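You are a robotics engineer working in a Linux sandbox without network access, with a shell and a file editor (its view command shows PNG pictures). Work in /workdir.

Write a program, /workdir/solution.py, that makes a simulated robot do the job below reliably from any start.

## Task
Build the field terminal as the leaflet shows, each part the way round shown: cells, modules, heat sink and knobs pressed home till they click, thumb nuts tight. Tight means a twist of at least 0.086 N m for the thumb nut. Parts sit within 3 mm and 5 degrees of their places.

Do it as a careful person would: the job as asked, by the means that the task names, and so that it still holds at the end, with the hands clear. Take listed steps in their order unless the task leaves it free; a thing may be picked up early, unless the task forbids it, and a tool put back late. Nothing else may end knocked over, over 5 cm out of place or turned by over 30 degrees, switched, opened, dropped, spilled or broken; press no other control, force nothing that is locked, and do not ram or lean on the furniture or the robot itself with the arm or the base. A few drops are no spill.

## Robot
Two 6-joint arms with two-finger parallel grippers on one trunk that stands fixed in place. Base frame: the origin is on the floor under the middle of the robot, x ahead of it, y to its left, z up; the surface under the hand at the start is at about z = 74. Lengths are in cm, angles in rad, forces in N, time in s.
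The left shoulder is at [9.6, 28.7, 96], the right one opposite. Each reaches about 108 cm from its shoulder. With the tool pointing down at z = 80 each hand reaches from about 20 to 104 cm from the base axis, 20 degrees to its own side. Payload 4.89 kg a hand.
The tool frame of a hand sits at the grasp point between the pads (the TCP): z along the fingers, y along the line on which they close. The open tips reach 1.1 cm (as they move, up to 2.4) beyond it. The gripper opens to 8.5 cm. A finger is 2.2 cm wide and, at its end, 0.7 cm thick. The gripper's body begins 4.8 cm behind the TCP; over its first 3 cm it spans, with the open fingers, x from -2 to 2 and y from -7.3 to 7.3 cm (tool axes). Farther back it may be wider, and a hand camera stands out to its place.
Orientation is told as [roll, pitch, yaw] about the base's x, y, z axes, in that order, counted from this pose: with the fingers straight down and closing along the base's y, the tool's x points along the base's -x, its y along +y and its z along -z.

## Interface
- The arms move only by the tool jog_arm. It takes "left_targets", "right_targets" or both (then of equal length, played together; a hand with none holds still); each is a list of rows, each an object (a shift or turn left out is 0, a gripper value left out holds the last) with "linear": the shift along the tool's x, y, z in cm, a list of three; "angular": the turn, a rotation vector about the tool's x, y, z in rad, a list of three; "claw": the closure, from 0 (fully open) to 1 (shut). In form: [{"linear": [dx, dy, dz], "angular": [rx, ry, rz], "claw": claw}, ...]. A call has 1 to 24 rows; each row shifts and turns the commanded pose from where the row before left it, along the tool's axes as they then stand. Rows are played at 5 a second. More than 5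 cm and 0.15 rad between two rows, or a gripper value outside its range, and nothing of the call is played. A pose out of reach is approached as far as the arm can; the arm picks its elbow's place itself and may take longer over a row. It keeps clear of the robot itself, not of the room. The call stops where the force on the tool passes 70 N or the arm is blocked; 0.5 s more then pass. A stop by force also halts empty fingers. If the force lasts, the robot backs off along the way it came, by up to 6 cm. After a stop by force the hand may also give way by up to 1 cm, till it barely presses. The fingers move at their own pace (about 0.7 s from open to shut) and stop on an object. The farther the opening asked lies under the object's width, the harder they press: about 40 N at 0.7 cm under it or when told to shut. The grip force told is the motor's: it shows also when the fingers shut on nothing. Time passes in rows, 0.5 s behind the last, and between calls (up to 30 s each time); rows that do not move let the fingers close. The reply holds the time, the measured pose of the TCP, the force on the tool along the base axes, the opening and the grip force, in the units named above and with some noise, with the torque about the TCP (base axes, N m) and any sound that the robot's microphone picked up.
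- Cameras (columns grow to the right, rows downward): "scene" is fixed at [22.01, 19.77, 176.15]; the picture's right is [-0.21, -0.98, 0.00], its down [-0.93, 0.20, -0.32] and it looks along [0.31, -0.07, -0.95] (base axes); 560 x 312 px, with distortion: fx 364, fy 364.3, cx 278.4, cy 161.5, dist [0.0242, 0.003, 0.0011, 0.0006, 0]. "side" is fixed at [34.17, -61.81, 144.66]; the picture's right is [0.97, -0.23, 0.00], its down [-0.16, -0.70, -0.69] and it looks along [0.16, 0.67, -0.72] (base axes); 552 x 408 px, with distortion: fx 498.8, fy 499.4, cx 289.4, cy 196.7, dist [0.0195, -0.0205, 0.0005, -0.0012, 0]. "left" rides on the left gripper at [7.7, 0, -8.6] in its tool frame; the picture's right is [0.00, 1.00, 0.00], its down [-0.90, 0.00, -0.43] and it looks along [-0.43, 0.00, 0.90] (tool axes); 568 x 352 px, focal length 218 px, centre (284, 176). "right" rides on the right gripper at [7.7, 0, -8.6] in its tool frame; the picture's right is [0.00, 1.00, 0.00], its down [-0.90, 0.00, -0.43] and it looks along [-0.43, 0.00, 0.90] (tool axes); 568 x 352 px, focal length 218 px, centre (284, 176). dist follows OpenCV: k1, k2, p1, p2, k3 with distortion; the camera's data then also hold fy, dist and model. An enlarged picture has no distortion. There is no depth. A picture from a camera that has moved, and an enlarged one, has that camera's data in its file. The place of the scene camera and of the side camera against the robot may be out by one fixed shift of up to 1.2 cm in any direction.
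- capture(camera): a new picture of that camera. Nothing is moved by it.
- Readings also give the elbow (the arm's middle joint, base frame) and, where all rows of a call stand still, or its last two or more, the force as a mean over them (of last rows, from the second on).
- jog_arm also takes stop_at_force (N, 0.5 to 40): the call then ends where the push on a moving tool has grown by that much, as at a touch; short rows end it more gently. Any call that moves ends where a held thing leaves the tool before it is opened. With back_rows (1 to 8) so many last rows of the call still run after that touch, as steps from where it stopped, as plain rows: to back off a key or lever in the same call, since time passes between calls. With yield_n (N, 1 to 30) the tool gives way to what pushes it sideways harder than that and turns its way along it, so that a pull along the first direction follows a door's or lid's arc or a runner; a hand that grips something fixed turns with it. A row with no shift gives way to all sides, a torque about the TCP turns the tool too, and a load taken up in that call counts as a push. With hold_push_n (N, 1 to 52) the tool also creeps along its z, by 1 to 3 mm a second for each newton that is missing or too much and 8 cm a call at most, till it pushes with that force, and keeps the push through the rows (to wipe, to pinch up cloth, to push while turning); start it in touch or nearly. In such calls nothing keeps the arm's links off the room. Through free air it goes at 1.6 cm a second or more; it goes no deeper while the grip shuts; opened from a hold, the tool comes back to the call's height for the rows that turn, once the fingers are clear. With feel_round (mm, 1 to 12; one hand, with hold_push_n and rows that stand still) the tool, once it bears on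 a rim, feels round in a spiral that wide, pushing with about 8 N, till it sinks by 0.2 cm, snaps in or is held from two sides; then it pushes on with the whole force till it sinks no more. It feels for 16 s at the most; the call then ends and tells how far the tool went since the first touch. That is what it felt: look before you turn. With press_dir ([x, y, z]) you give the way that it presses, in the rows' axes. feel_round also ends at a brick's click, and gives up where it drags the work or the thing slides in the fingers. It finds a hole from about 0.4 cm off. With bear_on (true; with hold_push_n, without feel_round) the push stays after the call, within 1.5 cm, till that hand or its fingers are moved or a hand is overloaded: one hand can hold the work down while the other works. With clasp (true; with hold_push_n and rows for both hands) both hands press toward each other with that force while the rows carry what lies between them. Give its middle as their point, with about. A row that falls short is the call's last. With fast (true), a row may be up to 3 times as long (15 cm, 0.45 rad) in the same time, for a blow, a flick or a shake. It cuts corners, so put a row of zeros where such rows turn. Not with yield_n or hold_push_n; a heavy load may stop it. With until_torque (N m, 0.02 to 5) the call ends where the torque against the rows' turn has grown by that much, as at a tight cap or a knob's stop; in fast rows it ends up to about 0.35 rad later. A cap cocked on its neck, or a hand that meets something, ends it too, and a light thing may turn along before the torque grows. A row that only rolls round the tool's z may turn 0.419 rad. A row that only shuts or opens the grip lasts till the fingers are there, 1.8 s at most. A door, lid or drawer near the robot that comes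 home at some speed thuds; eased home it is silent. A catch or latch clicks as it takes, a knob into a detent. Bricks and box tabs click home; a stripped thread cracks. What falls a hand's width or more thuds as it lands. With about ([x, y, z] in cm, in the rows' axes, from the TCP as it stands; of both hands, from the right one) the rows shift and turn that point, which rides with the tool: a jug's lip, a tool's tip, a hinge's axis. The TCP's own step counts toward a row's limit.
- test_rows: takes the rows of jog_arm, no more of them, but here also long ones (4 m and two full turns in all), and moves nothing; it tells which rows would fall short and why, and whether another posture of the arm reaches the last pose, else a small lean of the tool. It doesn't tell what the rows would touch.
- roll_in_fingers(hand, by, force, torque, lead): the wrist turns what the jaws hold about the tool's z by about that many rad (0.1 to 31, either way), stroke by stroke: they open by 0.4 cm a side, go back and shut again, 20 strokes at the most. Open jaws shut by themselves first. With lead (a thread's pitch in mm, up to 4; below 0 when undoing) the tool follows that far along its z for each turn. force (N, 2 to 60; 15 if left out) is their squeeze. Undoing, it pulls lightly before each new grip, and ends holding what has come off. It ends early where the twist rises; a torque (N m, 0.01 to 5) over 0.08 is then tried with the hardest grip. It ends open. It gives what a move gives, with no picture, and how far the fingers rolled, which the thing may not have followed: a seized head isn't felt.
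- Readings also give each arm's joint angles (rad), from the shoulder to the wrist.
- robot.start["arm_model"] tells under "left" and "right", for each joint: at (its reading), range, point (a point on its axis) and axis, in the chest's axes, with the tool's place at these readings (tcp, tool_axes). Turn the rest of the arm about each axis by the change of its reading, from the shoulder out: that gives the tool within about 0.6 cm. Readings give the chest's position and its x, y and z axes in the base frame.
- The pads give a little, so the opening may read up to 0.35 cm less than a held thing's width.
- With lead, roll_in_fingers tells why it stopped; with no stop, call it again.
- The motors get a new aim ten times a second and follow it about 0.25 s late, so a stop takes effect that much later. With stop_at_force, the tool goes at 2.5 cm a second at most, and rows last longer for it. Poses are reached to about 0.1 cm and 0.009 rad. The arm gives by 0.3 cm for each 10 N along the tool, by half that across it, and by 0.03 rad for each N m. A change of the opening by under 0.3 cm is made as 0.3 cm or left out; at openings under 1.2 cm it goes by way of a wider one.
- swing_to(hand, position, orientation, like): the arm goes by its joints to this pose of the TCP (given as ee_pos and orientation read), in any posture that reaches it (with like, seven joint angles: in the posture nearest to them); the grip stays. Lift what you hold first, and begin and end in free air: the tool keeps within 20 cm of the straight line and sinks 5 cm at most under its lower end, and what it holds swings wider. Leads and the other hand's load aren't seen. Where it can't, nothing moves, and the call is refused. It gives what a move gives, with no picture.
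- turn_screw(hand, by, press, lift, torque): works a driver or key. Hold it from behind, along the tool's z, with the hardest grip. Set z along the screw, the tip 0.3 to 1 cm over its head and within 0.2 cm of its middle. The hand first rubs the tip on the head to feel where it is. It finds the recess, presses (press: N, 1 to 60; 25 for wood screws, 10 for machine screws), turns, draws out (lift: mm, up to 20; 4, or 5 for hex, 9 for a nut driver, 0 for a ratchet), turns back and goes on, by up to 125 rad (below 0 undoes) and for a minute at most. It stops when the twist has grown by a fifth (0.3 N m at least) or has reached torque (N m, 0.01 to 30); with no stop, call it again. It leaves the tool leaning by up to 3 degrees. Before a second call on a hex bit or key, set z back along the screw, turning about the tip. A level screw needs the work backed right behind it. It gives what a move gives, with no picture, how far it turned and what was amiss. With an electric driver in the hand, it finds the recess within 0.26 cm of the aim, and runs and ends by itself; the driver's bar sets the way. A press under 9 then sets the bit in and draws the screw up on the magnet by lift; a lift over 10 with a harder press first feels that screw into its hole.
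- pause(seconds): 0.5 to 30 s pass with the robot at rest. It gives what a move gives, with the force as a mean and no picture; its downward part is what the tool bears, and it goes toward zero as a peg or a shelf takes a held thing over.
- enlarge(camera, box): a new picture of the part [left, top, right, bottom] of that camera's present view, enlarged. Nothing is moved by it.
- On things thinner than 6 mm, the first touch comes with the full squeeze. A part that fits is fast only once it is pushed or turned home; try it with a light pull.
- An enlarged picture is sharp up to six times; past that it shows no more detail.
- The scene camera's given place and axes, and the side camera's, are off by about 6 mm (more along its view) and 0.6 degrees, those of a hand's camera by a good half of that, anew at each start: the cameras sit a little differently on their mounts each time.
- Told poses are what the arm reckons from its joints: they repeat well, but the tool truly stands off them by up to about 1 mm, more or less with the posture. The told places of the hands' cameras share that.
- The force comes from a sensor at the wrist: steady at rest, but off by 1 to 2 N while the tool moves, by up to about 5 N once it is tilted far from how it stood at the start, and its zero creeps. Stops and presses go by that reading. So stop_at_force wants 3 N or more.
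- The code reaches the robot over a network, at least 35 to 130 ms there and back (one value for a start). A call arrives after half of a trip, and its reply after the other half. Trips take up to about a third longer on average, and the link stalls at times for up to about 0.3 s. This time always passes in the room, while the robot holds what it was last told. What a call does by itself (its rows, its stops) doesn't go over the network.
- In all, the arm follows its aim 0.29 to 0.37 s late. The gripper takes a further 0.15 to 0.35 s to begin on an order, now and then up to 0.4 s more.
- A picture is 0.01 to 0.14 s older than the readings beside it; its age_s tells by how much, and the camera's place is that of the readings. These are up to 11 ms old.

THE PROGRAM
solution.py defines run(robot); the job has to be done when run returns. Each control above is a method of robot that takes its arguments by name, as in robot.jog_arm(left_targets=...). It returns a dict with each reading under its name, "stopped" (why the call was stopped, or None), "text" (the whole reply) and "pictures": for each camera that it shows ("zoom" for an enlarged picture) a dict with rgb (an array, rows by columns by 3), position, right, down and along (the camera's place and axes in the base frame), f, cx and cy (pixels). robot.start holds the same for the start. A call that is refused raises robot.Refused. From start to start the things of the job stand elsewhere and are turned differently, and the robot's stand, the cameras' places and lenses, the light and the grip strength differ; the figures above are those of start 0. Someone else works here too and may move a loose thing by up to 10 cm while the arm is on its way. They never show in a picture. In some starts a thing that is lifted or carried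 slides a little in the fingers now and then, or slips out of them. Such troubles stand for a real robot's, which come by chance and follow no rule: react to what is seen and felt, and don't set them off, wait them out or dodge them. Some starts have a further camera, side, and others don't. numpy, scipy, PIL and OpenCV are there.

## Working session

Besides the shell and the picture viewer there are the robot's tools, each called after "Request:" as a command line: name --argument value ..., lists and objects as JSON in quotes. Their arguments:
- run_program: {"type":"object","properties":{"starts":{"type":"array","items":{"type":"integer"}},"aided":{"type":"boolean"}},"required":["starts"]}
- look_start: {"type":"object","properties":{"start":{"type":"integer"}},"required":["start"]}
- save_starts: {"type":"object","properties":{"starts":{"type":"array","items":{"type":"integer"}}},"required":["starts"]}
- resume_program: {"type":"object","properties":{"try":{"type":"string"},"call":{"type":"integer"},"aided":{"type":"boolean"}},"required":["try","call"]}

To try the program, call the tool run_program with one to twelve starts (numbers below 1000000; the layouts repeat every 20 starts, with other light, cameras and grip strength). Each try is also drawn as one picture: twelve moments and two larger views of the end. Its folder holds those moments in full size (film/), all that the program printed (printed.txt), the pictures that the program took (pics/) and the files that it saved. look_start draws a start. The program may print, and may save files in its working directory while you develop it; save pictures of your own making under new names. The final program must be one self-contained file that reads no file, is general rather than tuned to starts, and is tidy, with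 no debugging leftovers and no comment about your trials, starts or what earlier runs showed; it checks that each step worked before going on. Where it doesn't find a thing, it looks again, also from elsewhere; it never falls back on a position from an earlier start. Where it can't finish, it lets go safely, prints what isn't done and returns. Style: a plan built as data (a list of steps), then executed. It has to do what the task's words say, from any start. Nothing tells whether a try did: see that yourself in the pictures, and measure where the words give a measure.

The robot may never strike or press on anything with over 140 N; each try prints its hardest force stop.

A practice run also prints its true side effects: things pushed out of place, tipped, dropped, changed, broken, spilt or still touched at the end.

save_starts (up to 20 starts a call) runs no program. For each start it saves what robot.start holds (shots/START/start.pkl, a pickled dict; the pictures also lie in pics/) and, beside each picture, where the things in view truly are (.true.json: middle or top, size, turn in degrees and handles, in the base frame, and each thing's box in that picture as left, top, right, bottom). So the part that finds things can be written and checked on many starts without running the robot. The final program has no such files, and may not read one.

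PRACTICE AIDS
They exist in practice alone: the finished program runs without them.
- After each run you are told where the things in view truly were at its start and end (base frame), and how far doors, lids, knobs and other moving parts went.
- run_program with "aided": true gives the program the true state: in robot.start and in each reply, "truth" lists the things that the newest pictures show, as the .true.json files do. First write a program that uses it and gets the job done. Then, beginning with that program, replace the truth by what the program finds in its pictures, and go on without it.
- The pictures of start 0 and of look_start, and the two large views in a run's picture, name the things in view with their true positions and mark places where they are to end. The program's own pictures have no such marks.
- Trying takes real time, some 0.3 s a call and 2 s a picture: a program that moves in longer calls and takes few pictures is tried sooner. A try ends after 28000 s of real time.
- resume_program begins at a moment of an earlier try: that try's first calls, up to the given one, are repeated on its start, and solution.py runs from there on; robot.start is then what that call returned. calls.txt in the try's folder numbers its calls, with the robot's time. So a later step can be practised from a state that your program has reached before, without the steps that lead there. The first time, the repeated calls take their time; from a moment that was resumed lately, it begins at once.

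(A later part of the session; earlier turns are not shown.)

```bash
cd /workdir && sed -n 1400,1956p solution.py
```

```text
            hand.mount[:] = np.eye(4)
            self.search_case()
        return False

    def search_case(self):
        """Looks for the case round the place where it stood."""
        bench, look = self.bench, Look(self.bench.built, TURN, 0.2)
        self.hover(*bench.case[:2, 3], -6, 0)
        view = self.case_view(12)
        place = look.search([view], spread_places(bench.case[:2, 3], 11, look.step, look.yaws[::2]))[1]
        bench.case = on_table(*place)

    def case_view(self, pad=0.0):
        hand = self.hand
        view = hand.look(apply(self.bench.case, CASE.look.bounds + np.sign(CASE.look.bounds) * (pad, pad, 0)), 0)
        if hand.load:
            view.clutter.append((hand.load.kind.solids, hand.part()))
        return view

    def measure_case(self, views, around=()):
        """Updates the case's pose. False if the views don't show it where it was."""
        bench = self.bench
        level = on_table(*bench.case[:2, 3], heading(bench.case))
        pose, share = fit(views, bench.built, level, (1, 1, 0.15, 0.003, 0.003, 0.1), ((1.0, 0.6),) + FINE, 0.2, around)
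        if share > 0.55:
            bench.case = pose
        return share > 0.55

    def confirm(self, spot):
        """Looks closely at the part or, failing that, at its like nearby. Returns the spot and the view."""
        hand, kind = self.hand, spot.kind
        nearby = [seen for seen in kind.sightings([[hand.look()]], self.bench.hidden)
                  if seen.score > 0.55 and distance(seen.pose, spot.pose) < 12 and not self.bench.known(seen)]
        nearby.sort(key=lambda seen: 0.3 * (distance(seen.pose, spot.pose) > 3) - seen.score)
        for seen in nearby[:2] + [spot]:
            view = hand.look(kind.corners(seen.pose, 1.2))
            if kind.period:
                guess = seen.pose @ turn(z=kind.period * round(heading(inv(seen.pose) @ spot.pose) / kind.period))
            else:
                guess = shift(*seen.pose[:3, 3])
            guesses = [guess, spot.pose] if distance(guess, spot.pose) < 3 else [guess]
            pose, share = self.fit_upright(view, kind, guesses)
            if share > 0.68:
                return Spot(kind, pose, CONFIRMED, sure=True), view
        return None, None

    @staticmethod
    def fit_upright(view, kind, guesses):
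        """The pose on the bench, near one of the guesses, that suits the view best, and the share of edges met."""
        def fitted(guess, rounds):
            return fit([view], kind.plain, guess, freedom(kind, 1, 0, 0, 0.2), rounds, 0.1)

        if kind is RADIO:
            guesses = guesses + [guess @ shift(y=2.3) @ turn(z=np.pi) for guess in guesses]
        best = best_fit(fitted(guess, rounds) for guess in guesses for rounds in (COARSE, FINE[1:]))
        for step in (0.2 * kind.look.radius, 0.1 * kind.look.radius):
            if best[1] < 0.9:
                best = best_fit([best] + [fitted(best[0] @ shift(*step * way), FINE) for way in SIDEWAYS])
        return best

    def fit_anyhow(self, views, spot):
        """The spot that suits the views best when the part may also be tilted or lie the other way round."""
        kind, spread, scene = spot.kind, freedom(spot.kind, 0.8, 0.8, 0.3, 0.3), self.bench.scene()
        middle, centre, spacing = shift(*kind.middle), shift(*spot.middle), 0.08 + 0.02 * kind.look.radius

        def fitted(guess):
            pose, share = fit(views, kind.solids, guess, spread, COARSE, spacing, scene, faint=True)
            seen, whole = (sum(len(Edges(view, kind.solids, pose, spacing, around, True).points) for view in views)
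                           for around in (scene, ()))
            sunk = max(TABLE - 0.3 - apply(pose, kind.vertices)[:, 2].min(), 0)
            return pose, share * min(seen / (0.6 * whole + 1), 1) - sunk

        best = fitted(spot.pose)
        if kind.period or abs(spot.pose[2, 2]) < 0.7:
            best = best_fit([best, fitted(centre @ turn(z=np.pi) @ inv(centre) @ spot.pose)])
        leans = [sign * np.eye(3)[axis] for axis in (0, 1) for sign in (1, -1) if spread[3 + axis]]
        for size in (0.5, 0.25):
            best = best_fit([best] + [fitted(best[0] @ middle @ turn(*size * lean) @ inv(middle)) for lean in leans])
        return Spot(kind, *best)

    @staticmethod
    def right_way_up(views, spot):
        """Knobs and nuts look much the same from both ends; the bore or the collar tells which is the underside."""
        kind, middle = spot.kind, shift(*spot.kind.middle)

        def evidence(pose):
            around = [(kind.solids, pose)]
            count = sum(len(Edges(view, kind.solids[:1], pose, 0.06, around).points) for view in views)
            share = count and fit(views, kind.solids[:1], pose, (0.05, 0.05, 0.03, 0, 0, 0), FINE[1:], 0.06, around)[1]
            return count * (share - 0.45)

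        return replace(spot, pose=max((spot.pose, spot.pose @ middle @ turn(x=np.pi) @ inv(middle)), key=evidence))

    def examine(self, kind, site, change=None):
        """Looks from three sides for a part that may lie anyhow at the site, where it shows as a change.
        Returns its likeliest spot, with the score 0 if there is none."""
        bench, reach = self.bench, 1.5 + 0.5 * kind.look.radius
        if self.hand.sign * site[1] < -14:
            self.use(self.left if self.hand is self.right else self.right)
        views, wide = [], reach + kind.look.radius
        space = apply(on_table(*site[:2], 0), list(product((-wide, wide), (-wide, wide), (0, 4))))
        for dx, dy in ((0, 0), (-12, 9), (-12, -9)):
            self.hover(*site[:2], dx, dy)
            views.append(self.hand.look(space, 0))

        def new(spot):
            possible = spot.score > 0.25 and bench.skyline.gap(spot.middle[None]) > 0 and not bench.known(spot)
            return possible and (change is None or change.at(spot.middle) > 0.08)

        fits = [(self.fit_anyhow(views, spot), spot) for spot in list(filter(new, kind.strays(views, site, reach)))[:6]]
        for fine, rough in fits:
            fine.score *= min(rough.score / 0.55, 1) * max(0.88 ** len(self.tried_at(fine)), 0.6)
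        doubt = 0.01 if kind in bench.touched else 0.1
        fits = [(fine, fine.score * rough.score ** 0.3 - doubt * tilt(fine.pose)) for fine, rough in fits if new(fine)]
        spot = best_fit(fits + [(Spot(kind, shift(*site), 0.0), 0.0)])[0]
        return self.right_way_up(views, spot) if fits and kind in (KNOB, NUT) else spot

    def compare(self, kind, record):
        """Takes a record's view again, and tells what has changed in it."""
        bench = self.bench
        self.use(record.hand)
        self.go(record.tool)
        view = self.record().view
        if record.case is None:
            return Change(kind, record.view, view, np.eye(4), bench.vacated, CASE.corners(bench.case, 0.3))
        self.measure_case([view])
        return Change(kind, record.view, view, bench.case @ inv(record.case), bench.vacated)

    def search(self, kind, site):
        """Looks for a lost part wherever something has changed, from the site outward, and ever less choosily."""
        best, visited = Spot(kind, shift(*site), 0.0), []
        for count, record in enumerate(sorted(self.bench.records, key=lambda record: record.remoteness(site))):
            change, enough = self.compare(kind, record), max(0.64 - 0.04 * count, 0.45)
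            for point in sorted(change.sites(), key=lambda point: np.linalg.norm(point - site)):
                if best.score < 0.76 and all(np.linalg.norm(point - other) > 1.5 for other in visited):
                    visited.append(point)
                    best = max(best, self.examine(kind, point, change), key=lambda spot: spot.score)
            if best.score >= enough:
                break
        return best

    # Picking a part up

    def tried_at(self, spot):
        """The grips that have failed here."""
        return [grip for grip, point in self.tried if np.linalg.norm(point - spot.middle) < 1.5]

    def grasp_for(self, spot):
        """The hand and grip that take this part best, if any does; a grip fit for the case is preferred."""
        bench, tried, choices = self.bench, self.tried_at(spot), [(-np.inf, None, None)]
        near = [solid for solid in bench.built
                if np.linalg.norm(apply(bench.case, solid.middle) - spot.middle) < solid.radius + 10]
        case = Solids(near) if near and not spot.sure else None
        for grip in chain(*(grip.variants(spot) for grip in GRIPS if grip.kind is spot.kind)):
            tool, ground = spot.pose @ grip.pose(), spot.pose @ grip.ground()
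            if tilt(tool @ DOWN) > 1.0:
                continue
            poses = [spot.pose @ grip.pose(above) for above in (0, 1, 2, 5, 8)]
            gap = min(bench.clearance(poses, self.opening_for(spot, grip), ignore=spot, case=case),
                      bench.clearance([tool], grip.width, ignore=spot, case=case) + 0.1)
            merit = min(gap, 1.2) + 0.03 * min(gap, 5) + 4 * min(gap - 0.05, 0)
            merit += 0.9 * (grip.fits and spot.sure and not grip.less) - 0.5 * grip.less - 0.3 * bool(grip.aside)
            merit -= 0.3 * abs(wrap(grip.tumble * TURN / 4 + grip.lean)) + 0.3 * tilt(ground) + 0.5 * abs(tool[2, 1])
            merit -= 1.5 * sum(map(grip.resembles, tried)) + 6 * max(TABLE - ground[2, 3] - grip.tip - 0.05, 0)
            for hand in self.hands if spot.sure or gap > -1.2 else ():
                if hand.sign * tool[1, 3] > -14 and hand.reaches(raised(tool, 8)):
                    ease = 0.02 * hand.wrist_spare(tool) - 0.3 * (hand.wrist_spare(tool) < 0.25)
                    ease += 0.003 * hand.sign * tool[1, 3] + 0.04 * (hand is self.hand)
                    choices.append((merit + ease, hand, grip))
        return max(choices, key=lambda choice: choice[0])[1:]

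    @staticmethod
    def opening_for(spot, grip):
        return min(grip.width + (1.4 if spot.sure else 0.9), FULL_OPEN)

    def pick(self, kind):
        """Takes hold of a part of this kind, wherever it lies."""
        bench, surveys = self.bench, 0
        for attempt in range(24):
            if not bench.candidates(kind):
                if surveys == 2:
                    break
                surveys += 1
                sightings = kind.sightings(self.photograph()[0], bench.hidden)
                bench.spots += [spot for spot in sightings if spot.score > 0.4 and not bench.known(spot)][:5]
                bench.spots.append(Spot(kind, bench.case, 0.7, astray=True))
            spot, choosy = bench.candidates(kind)[0], attempt < 12
            if spot.sure and not choosy:
                spot.sure, spot.score = False, URGENT
            spot = spot if spot.sure else self.locate(spot, choosy)
            if spot and self.take(spot):
                self.tried.clear()
                return
        raise Stuck(f'no {kind.name} could be picked up')

    def locate(self, expected, choosy):
        """Finds how a part lies whose place is only roughly known. A mere guess has to be borne out well.
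        While `choosy`, a part that stands on the bench is left to be measured from close by."""
        bench, kind = self.bench, expected.kind
        spot = (self.search if expected.astray else self.examine)(kind, expected.middle)
        bench.spots.remove(expected)
        leeway = 0.3 if box_gap(spot.middle, bench.case, CASE.look.bounds) < 1 else 0.7
        upright = tilt(spot.pose) < 0.15 and abs(spot.pose[2, 3] - TABLE - kind.lift) < leeway
        if upright and choosy and spot.score > 0.6:
            return bench.enter(Spot(kind, on_table(*spot.pose[:2, 3], heading(spot.pose), kind.lift), URGENT, True))
        if spot.score > (0.45 if upright or expected.astray or expected.score == URGENT else 0.85):
            return bench.enter(Spot(kind, spot.pose, URGENT))
        if expected.score == URGENT and not expected.astray:
            bench.lose(kind, expected.pose)
        return None

    def take(self, expected):
        """One try at gripping the part at this spot."""
        bench = self.bench
        hand, grip = self.grasp_for(expected)
        if not hand:
            bench.take_away(expected)
            return False
        self.tried.append((grip, expected.middle))
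        self.use(hand)
        if not expected.sure:
            return self.grasp(expected, grip, [])
        opening = self.opening_for(expected, grip)
        self.go(self.lookout(expected.pose @ grip.pose(), opening), opening)
        bench.take_away(expected)
        spot, view = self.confirm(expected)
        bench.enter(spot or Spot(expected.kind, expected.pose, URGENT, astray=True))
        if not spot or distance(spot.pose, expected.pose) > 1.0 or abs(heading(inv(expected.pose) @ spot.pose)) > 0.2:
            self.tried.pop()
            return False
        return self.grasp(spot, grip, [view])

    def grasp(self, spot, grip, views):
        """Comes down round the part and, if it is still there, shuts the fingers on it."""
        hand, bench, kind = self.hand, self.bench, spot.kind
        opening, tool = self.opening_for(spot, grip), spot.pose @ grip.pose()
        self.go(spot.pose @ grip.pose(7), opening)
        bench.touched.add(kind)
        clear = hand.feel(spot.pose @ grip.pose(1.5), rest=2)
        if not (clear and hand.feel(raised(tool, (hand.aim - hand.pose)[2, 3]), rest=2)):
            if spot.sure or distance(hand.pose, tool) > 0.6:
                self.lift()
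                return False
            hand.move(raised(hand.aim, 0.1))
        view = hand.look(kind.corners(spot.pose, 0.5))
        slack = freedom(kind, 0.3, 0, 0, 0.05) if spot.sure else freedom(kind, 0.3, 0.3, 0.1, 0.1)
        pose, there = fit([view], kind.solids, spot.pose, slack, FINE, 0.1, bench.scene(), faint=not spot.sure)
        if views:
            pose = fit(views + [view], kind.solids, spot.pose, freedom(kind, 1, 0.1, 0, 0.2), FINE[1:], 0.1)[0]
        if there > (0.5 if spot.sure else 0.35):
            hand.fingers(max(grip.width - 1.0, 0.0))
            ready = grip.fits and (spot.sure or kind.large)
            hand.load = Load(kind, grip, inv(hand.pose) @ pose, tries=ready * (2 if kind.large else 1))
            if hand.holding() and (spot.sure or self.comes_free(spot)):
                bench.take_away(spot)
                self.measure_load()
                return True
            hand.load = None
            hand.fingers(opening)
        self.lift()
        return False

    def comes_free(self, spot):
        """Lifts a part that lay by the case a little, and sets it back if the case comes along."""
        hand, bench, start = self.hand, self.bench, self.hand.aim
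        if box_gap(spot.middle, bench.case, CASE.look.bounds) > spot.kind.look.radius + 1:
            return True
        if not hand.play(hand.line(start, raised(start, 1.2), 0.4), rest=2):
            return False
        views, spread = [self.case_view()], (0.5, 0.5, 0.5, 0.08, 0.08, 0.05)
        pose, share = best_fit(fit(views, bench.built, raised(bench.case, by), spread, COARSE, 0.2) for by in (0, 1))
        if share < 0.4 or apply(pose @ inv(bench.case), start[:3, 3])[2] < start[2, 3] + 0.6:
            return True
        hand.feel(start)
        return False

    def measure_load(self, margin=0.7):
        """Updates the pose of the part between the fingers. Returns the view, or None if that doesn't show the part
        or shows that a small one has slid: one view can't tell well enough where to."""
        hand, kind, scene = self.hand, self.hand.load.kind, self.bench.scene()
        pose = hand.part()
        view = hand.look(kind.corners(pose, margin))

        def fitted(guess, *spread):
            return fit([view], kind.solids, guess, freedom(kind, *spread), FINE, 0.08, scene)

        found = fitted(pose, 0.3, 0.01, 0.003, 0.05)
        sunk = best_fit(fitted(raised(pose, -drop), 0.04, 0.2, 0.003, 0.02) for drop in (0, 0.3, 0.6, -0.3))
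        free = fit([view], kind.solids, sunk[0], freedom(kind, 0.4, 0.3, 0.1, 0.05), COARSE, 0.08, scene)
        if free[1] > found[1] + (-0.01 if kind.large else 0.08):
            found = free
        if found[1] < 0.5:
            return None
        hand.load.pose = inv(hand.pose) @ found[0]
        slide = apply(found[0] - pose, kind.middle) @ hand.pose[:3, :3]
        return view if kind.large or np.hypot(slide[0], slide[2]) < 0.16 else None

    def put_down(self):
        """Sets the part down where there is room, as upright as the tool can hold it."""
        hand, bench = self.hand, self.bench
        load, kind = hand.load, hand.load.kind
        self.lift()
        place, up = bench.open_place(kind, hand), (DOWN @ load.pose)[:3, 2]
        pitch = np.clip(-np.arctan2(up[0], up[2]), -0.87, 0.87)
        tools = []
        for swing in (0, 1, -1, 2, -2, 3, -3, 4):
            tool = tool_at(0, 0, 0, hand.yaw_of(hand.aim) + swing * TURN / 8, pitch)
            corners = kind.corners(tool @ load.pose)
            tools.append(shift(*(place - np.r_[corners.mean(0)[:2], corners[:, 2].min()])) @ tool)
        tool = max(tools, key=lambda tool: (hand.reaches(raised(tool, 7)) and hand.wrist_spare(tool) > 0.4,
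                                            min(bench.clearance([tool], load.grip.width + 1.4), 2)))
        self.go(raised(tool, CARRY - TABLE))
        if hand.feel(raised(tool, 1.8)):
            hand.feel(raised(tool, -0.6), 5, 0.15)
        pose = hand.part()
        if hand.holding() and tilt(pose) < 0.2 and not (kind.lift or load.grip.tumble):
            bench.enter(Spot(kind, on_table(*pose[:2, 3], heading(pose)), URGENT, sure=True))
        else:
            bench.enter(Spot(kind, pose, URGENT))
        hand.load = None
        hand.fingers(min(load.grip.width + 1.4, FULL_OPEN))
        self.lift()

    def let_go(self):
        """Puts down whatever is held, or notes where it was lost, and takes the hand up."""
        hand = self.hand
        if hand.holding():
            self.put_down()
        elif hand.load:
            self.bench.lose(hand.load.kind, hand.part())
            hand.load = None
        self.lift()

    def fetch(self, step):
        """Ends holding the part in a grip with which it can be fitted."""
        for _ in range(12):
            if self.hand.holding() and (self.hand.load.tries or self.in_guides(step)):
                return
            self.let_go()
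            self.pick(step.kind)
        raise Stuck(f'the {step.name} could not be gripped well')

    # Fitting a part

    def misfit(self, step, pose):
        """How far a part is from its place: sideways, upward and by the angle."""
        kind, middle = step.kind, shift(*step.kind.middle)
        off = inv(self.bench.case @ shift(*step.seat) @ middle) @ pose @ middle
        slant = abs(np.arcsin(off[2, 0])) if kind is CELL else tilt(off)
        return np.hypot(*off[:2, 3]), off[2, 3], max(slant, abs(wrap(heading(off), kind.period)) if kind.period else 0)

    def in_guides(self, step):
        aside, above, angle = self.misfit(step, self.hand.part())
        return aside < 0.4 and above < step.inside and angle < 0.15

    def seat_for(self, step):
        """The part's pose in the case, turned about its own axis as suits the hand."""
        hand, bench, load = self.hand, self.bench, self.hand.load
        base = shift(*step.seat) @ shift(*step.kind.middle) @ turn(x=step.roll) @ shift(*-step.kind.middle)
        own = 0.0 if step.kind.period else heading(DOWN @ load.pose)

        def merit(seat):
            tool = bench.case @ seat @ inv(load.pose)
            gap = bench.clearance([raised(tool, 6)], hand.opening)
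            return min(gap, 1.5) + min(hand.wrist_spare(tool), 0.4) * 5 + 0.1 * hand.wrist_spare(tool)

        return max((base @ turn(z=own + angle) for angle in step.turns), key=merit)

    def approach(self, step):
        """Brings the part over its seat. Returns the seat, and views of the case and the pin from the way there."""
        hand, bench, load = self.hand, self.bench, self.hand.load
        self.lift()
        for _ in range(3):
            seat = self.seat_for(step)
            tool = bench.case @ seat @ inv(load.pose)
            self.go(self.lookout(raised(tool, CARRY - TABLE - step.seat[2] - 9), hand.opening))
            views = [self.case_view()]
            if self.measure_case(views):
                if step.pin:
                    views.append(hand.look(step.kind.corners(bench.case @ seat, 0.3)))
                self.go(raised(bench.case @ seat @ inv(load.pose), CARRY - TABLE - step.seat[2]))
                return seat, views
            self.search_case()
        raise Trouble('the case is not to be seen')

    def pin_offset(self, step, views):
        """How far the pin that takes the part stands from where the case's pose puts it."""
        hand, bench = self.hand, self.bench
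        solids = pin(*step.seat[:2], step.pin, step.seat[2] + 0.1, step.seat[2] + step.entry)
        around = [(PLATE.solids, bench.case @ shift(z=RIM + 0.05))]
        views[-1].clutter.append((step.kind.solids, hand.part()))
        rounds = (0.15, 0.1), (0.08, 0.05)
        pose, share = fit(views, solids, bench.case, (0.1, 0.1, 0.05, 0, 0, 0), rounds, 0.05, around)
        return pose @ inv(bench.case) if share > 0.5 else np.eye(4)

    def align(self, goal):
        """Brings the part to this pose. The joints stick a little, so the hand comes in
        the same way each time and corrects its aim by what it missed the time before."""
        hand, load = self.hand, self.hand.load
        aim = goal @ inv(load.pose)
        side = 0.35 * unit(np.cross((0, 0, 1), aim[:3, 3] - hand.base))
        for gain in (1.0, 0.8, 0.7, 0.7, 0.7):
            above = raised(aim, 0.6)
            aside = shift(*side) @ above @ turn(0.015, 0.015, 0.015)
            if not hand.play(hand.line(hand.aim, aside, 1.0) + [aside, above, above, raised(aim, 0.3), aim], rest=2):
                raise Trouble(f'the {hand.side} arm was stopped: {hand.stopped}')
            pose = hand.part()
            miss = (load.kind.corners(pose) - load.kind.corners(goal))[:, :2]
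            if np.linalg.norm(miss, axis=1).max() < 0.04 + 0.002 * load.kind.look.radius:
                break
            rest = inv(pose) @ goal
            aim = aim @ load.pose @ twist(gain * np.r_[rest[:3, 3], rotvec(rest)]) @ inv(load.pose)

    def back_out(self, step):
        hand = self.hand
        hand.move(raised(hand.aim, step.entry + 1.0 - self.misfit(step, hand.part())[1]), stride=0.5)

    def insert(self, step):
        """Lowers the part into its guides."""
        hand, bench, load = self.hand, self.bench, self.hand.load
        load.tries -= 1
        seat, earlier = self.approach(step)
        for dx, dy in NUDGES * (0.055 if step.pin else 0.09):
            if not hand.feel(raised(bench.case @ seat @ inv(load.pose), step.entry + 1.6), rest=2):
                raise Trouble(f'the {step.name} was stopped on its way down: {hand.stopped}')
            view = hand.holding() and self.measure_load(1.3 if step.pin else 0.7)
            if not view:
                load.tries = 0
                raise Trouble(f'the {step.name} is not in the fingers as it should be')
            if not self.measure_case([self.case_view()] + earlier[:1]):
                raise Trouble('the case is not where it was')
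            target = shift(*hand.pose[:2, :2] @ (dx, dy)) @ bench.case @ seat
            if step.pin:
                target = self.pin_offset(step, earlier[1:] + [view]) @ target
            earlier = []
            self.align(raised(target, step.entry + 0.35))
            hand.feel(raised(hand.aim, (step.hang or -0.3) - step.entry - 0.35), 5, 0.12, rest=2 * bool(step.hang))
            if hand.holding() and (step.finish == 'lay' and not step.hang or not self.in_guides(step)):
                hand.push(8)
                hand.ease()
            if not hand.holding():
                raise Trouble(f'the {step.name} left the fingers')
            if self.in_guides(step) or self.clicked():
                return
            self.back_out(step)
        raise Trouble(f'the {step.name} does not go in')

    def clicked(self):
        return any('snap' in sound or 'click' in sound for sound in self.sounds)

    def lay(self, step):
        self.release(0.4)

    def click(self, step):
        """Presses the part, harder and harder, till it is heard to click."""
        hand = self.hand
        for force in (15, 25, 35, 45):
            if not self.clicked():
                hand.push(force)
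        hand.ease()
        if not self.clicked():
            hand.load.tries = 0
            self.back_out(step)
            raise Trouble(f'the {step.name} does not click')
        self.release(0.8 if step.pin else 0.4)

    def screw(self, step):
        """Runs the nut down its stud and makes sure that it stands up to the twist."""
        hand, bench, load = self.hand, self.bench, self.hand.load
        for _ in range(7):
            hand.read(hand.call('roll_in_fingers', hand=hand.side, by=25, force=15, torque=TIGHT, lead=0.8))
            hand.aim, stiff = hand.pose, hand.stopped
            if hand.opening < 1.0:
                raise Trouble(f'the {step.name} came off its stud')
            guess = shift(*hand.part()[:3, 3])
            pose, share = fit([hand.look(NUT.corners(guess, 1.0))], NUT.solids, guess, (0.5, 0.5, 0.1, 0, 0, 0),
                              COARSE, 0.08, bench.scene())
            pose = pose if share > 0.5 else guess
            hand.move(tool_at(*pose[:2, 3], pose[2, 3] + load.grip.pose()[2, 3], hand.yaw_of(hand.pose)), stride=0.5)
            load.pose = inv(hand.pose) @ pose
            if stiff and self.resists():
                return self.release(0.8)
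        raise Stuck(f'the {step.name} does not come tight')

    def resists(self):
        hand = self.hand
        if hand.yaw_of(hand.aim) - hand.wrist_middle(hand.aim[:3, 3]) < -2.4:
            hand.move(hand.aim @ turn(z=-1.0))
        hand.fingers(0.0)
        stopped = not hand.play([hand.aim @ turn(z=0.03 * k) for k in range(1, 17)], rest=0, until_torque=TIGHT)
        hand.fingers(hand.load.grip.width + 0.8)
        return stopped

    def release(self, gap):
        hand = self.hand
        width, hand.load = hand.load.grip.width, None
        hand.fingers(width + gap)
        hand.move(hand.aim @ shift(z=-2.5), stride=0.7, rest=0)
        self.lift()

    def inspect(self, step):
        """Checks by sight that the part sits in its place."""
        hand, bench, kind = self.hand, self.bench, step.kind

        def in_place(pose, slack):
            return (np.abs(self.misfit(step, pose)) < slack * np.array([0.25, 0.25, 0.07])).all()

        self.go(self.lookout(raised(hand.aim, -9), hand.opening))
        self.measure_case([self.case_view()], [(kind.solids, bench.case @ shift(*step.seat))])
        seat = bench.case @ shift(*step.seat)
        pose, share = fit([hand.look(kind.corners(seat, 0.8))], kind.solids, seat, freedom(kind, 0.3, 0.1, 0.05, 0.05),
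                          FINE, 0.08, bench.scene())
        if share > 0.55 and in_place(pose, 1):
            return
        spot, felt = self.examine(kind, apply(seat, kind.middle)), step.finish != 'lay'
        if in_place(spot.pose, 2.5 if felt else 1) if spot.score > 0.5 else felt:
            return
        bench.lose(kind, seat)
        self.sounds.clear()
        raise Trouble(f'the {step.name} is not in its place')

    def do(self, step):
        self.sounds.clear()
        for attempt in range(12):
            try:
                if not attempt:
                    self.record_case()
                self.fetch(step)
                if not self.in_guides(step):
                    self.insert(step)
                {'lay': self.lay, 'click': self.click, 'screw': self.screw}[step.finish](step)
                self.inspect(step)
                return self.bench.add(step)
            except Trouble as trouble:
                print(f'Fitting the {step.name}: {trouble}.')
        raise Stuck(f'the {step.name} could not be fitted')

    def withdraw(self):
        for _ in range(3):
            try:
                self.let_go()
                return self.go(self.hand.rest)
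            except Trouble as trouble:
                print(f'While clearing the hands: {trouble}.')


def run(robot):
    job = Job(robot)
    try:
        job.prepare()
        for step in PLAN:
            job.do(step)
    except Exception as reason:
        print(f'Stopped: {reason}.')
    job.withdraw()
    left_over = [step.name for step in PLAN if step not in job.bench.done]
    print('Not done: ' + ', '.join(left_over) if left_over else 'The terminal is built.')
```

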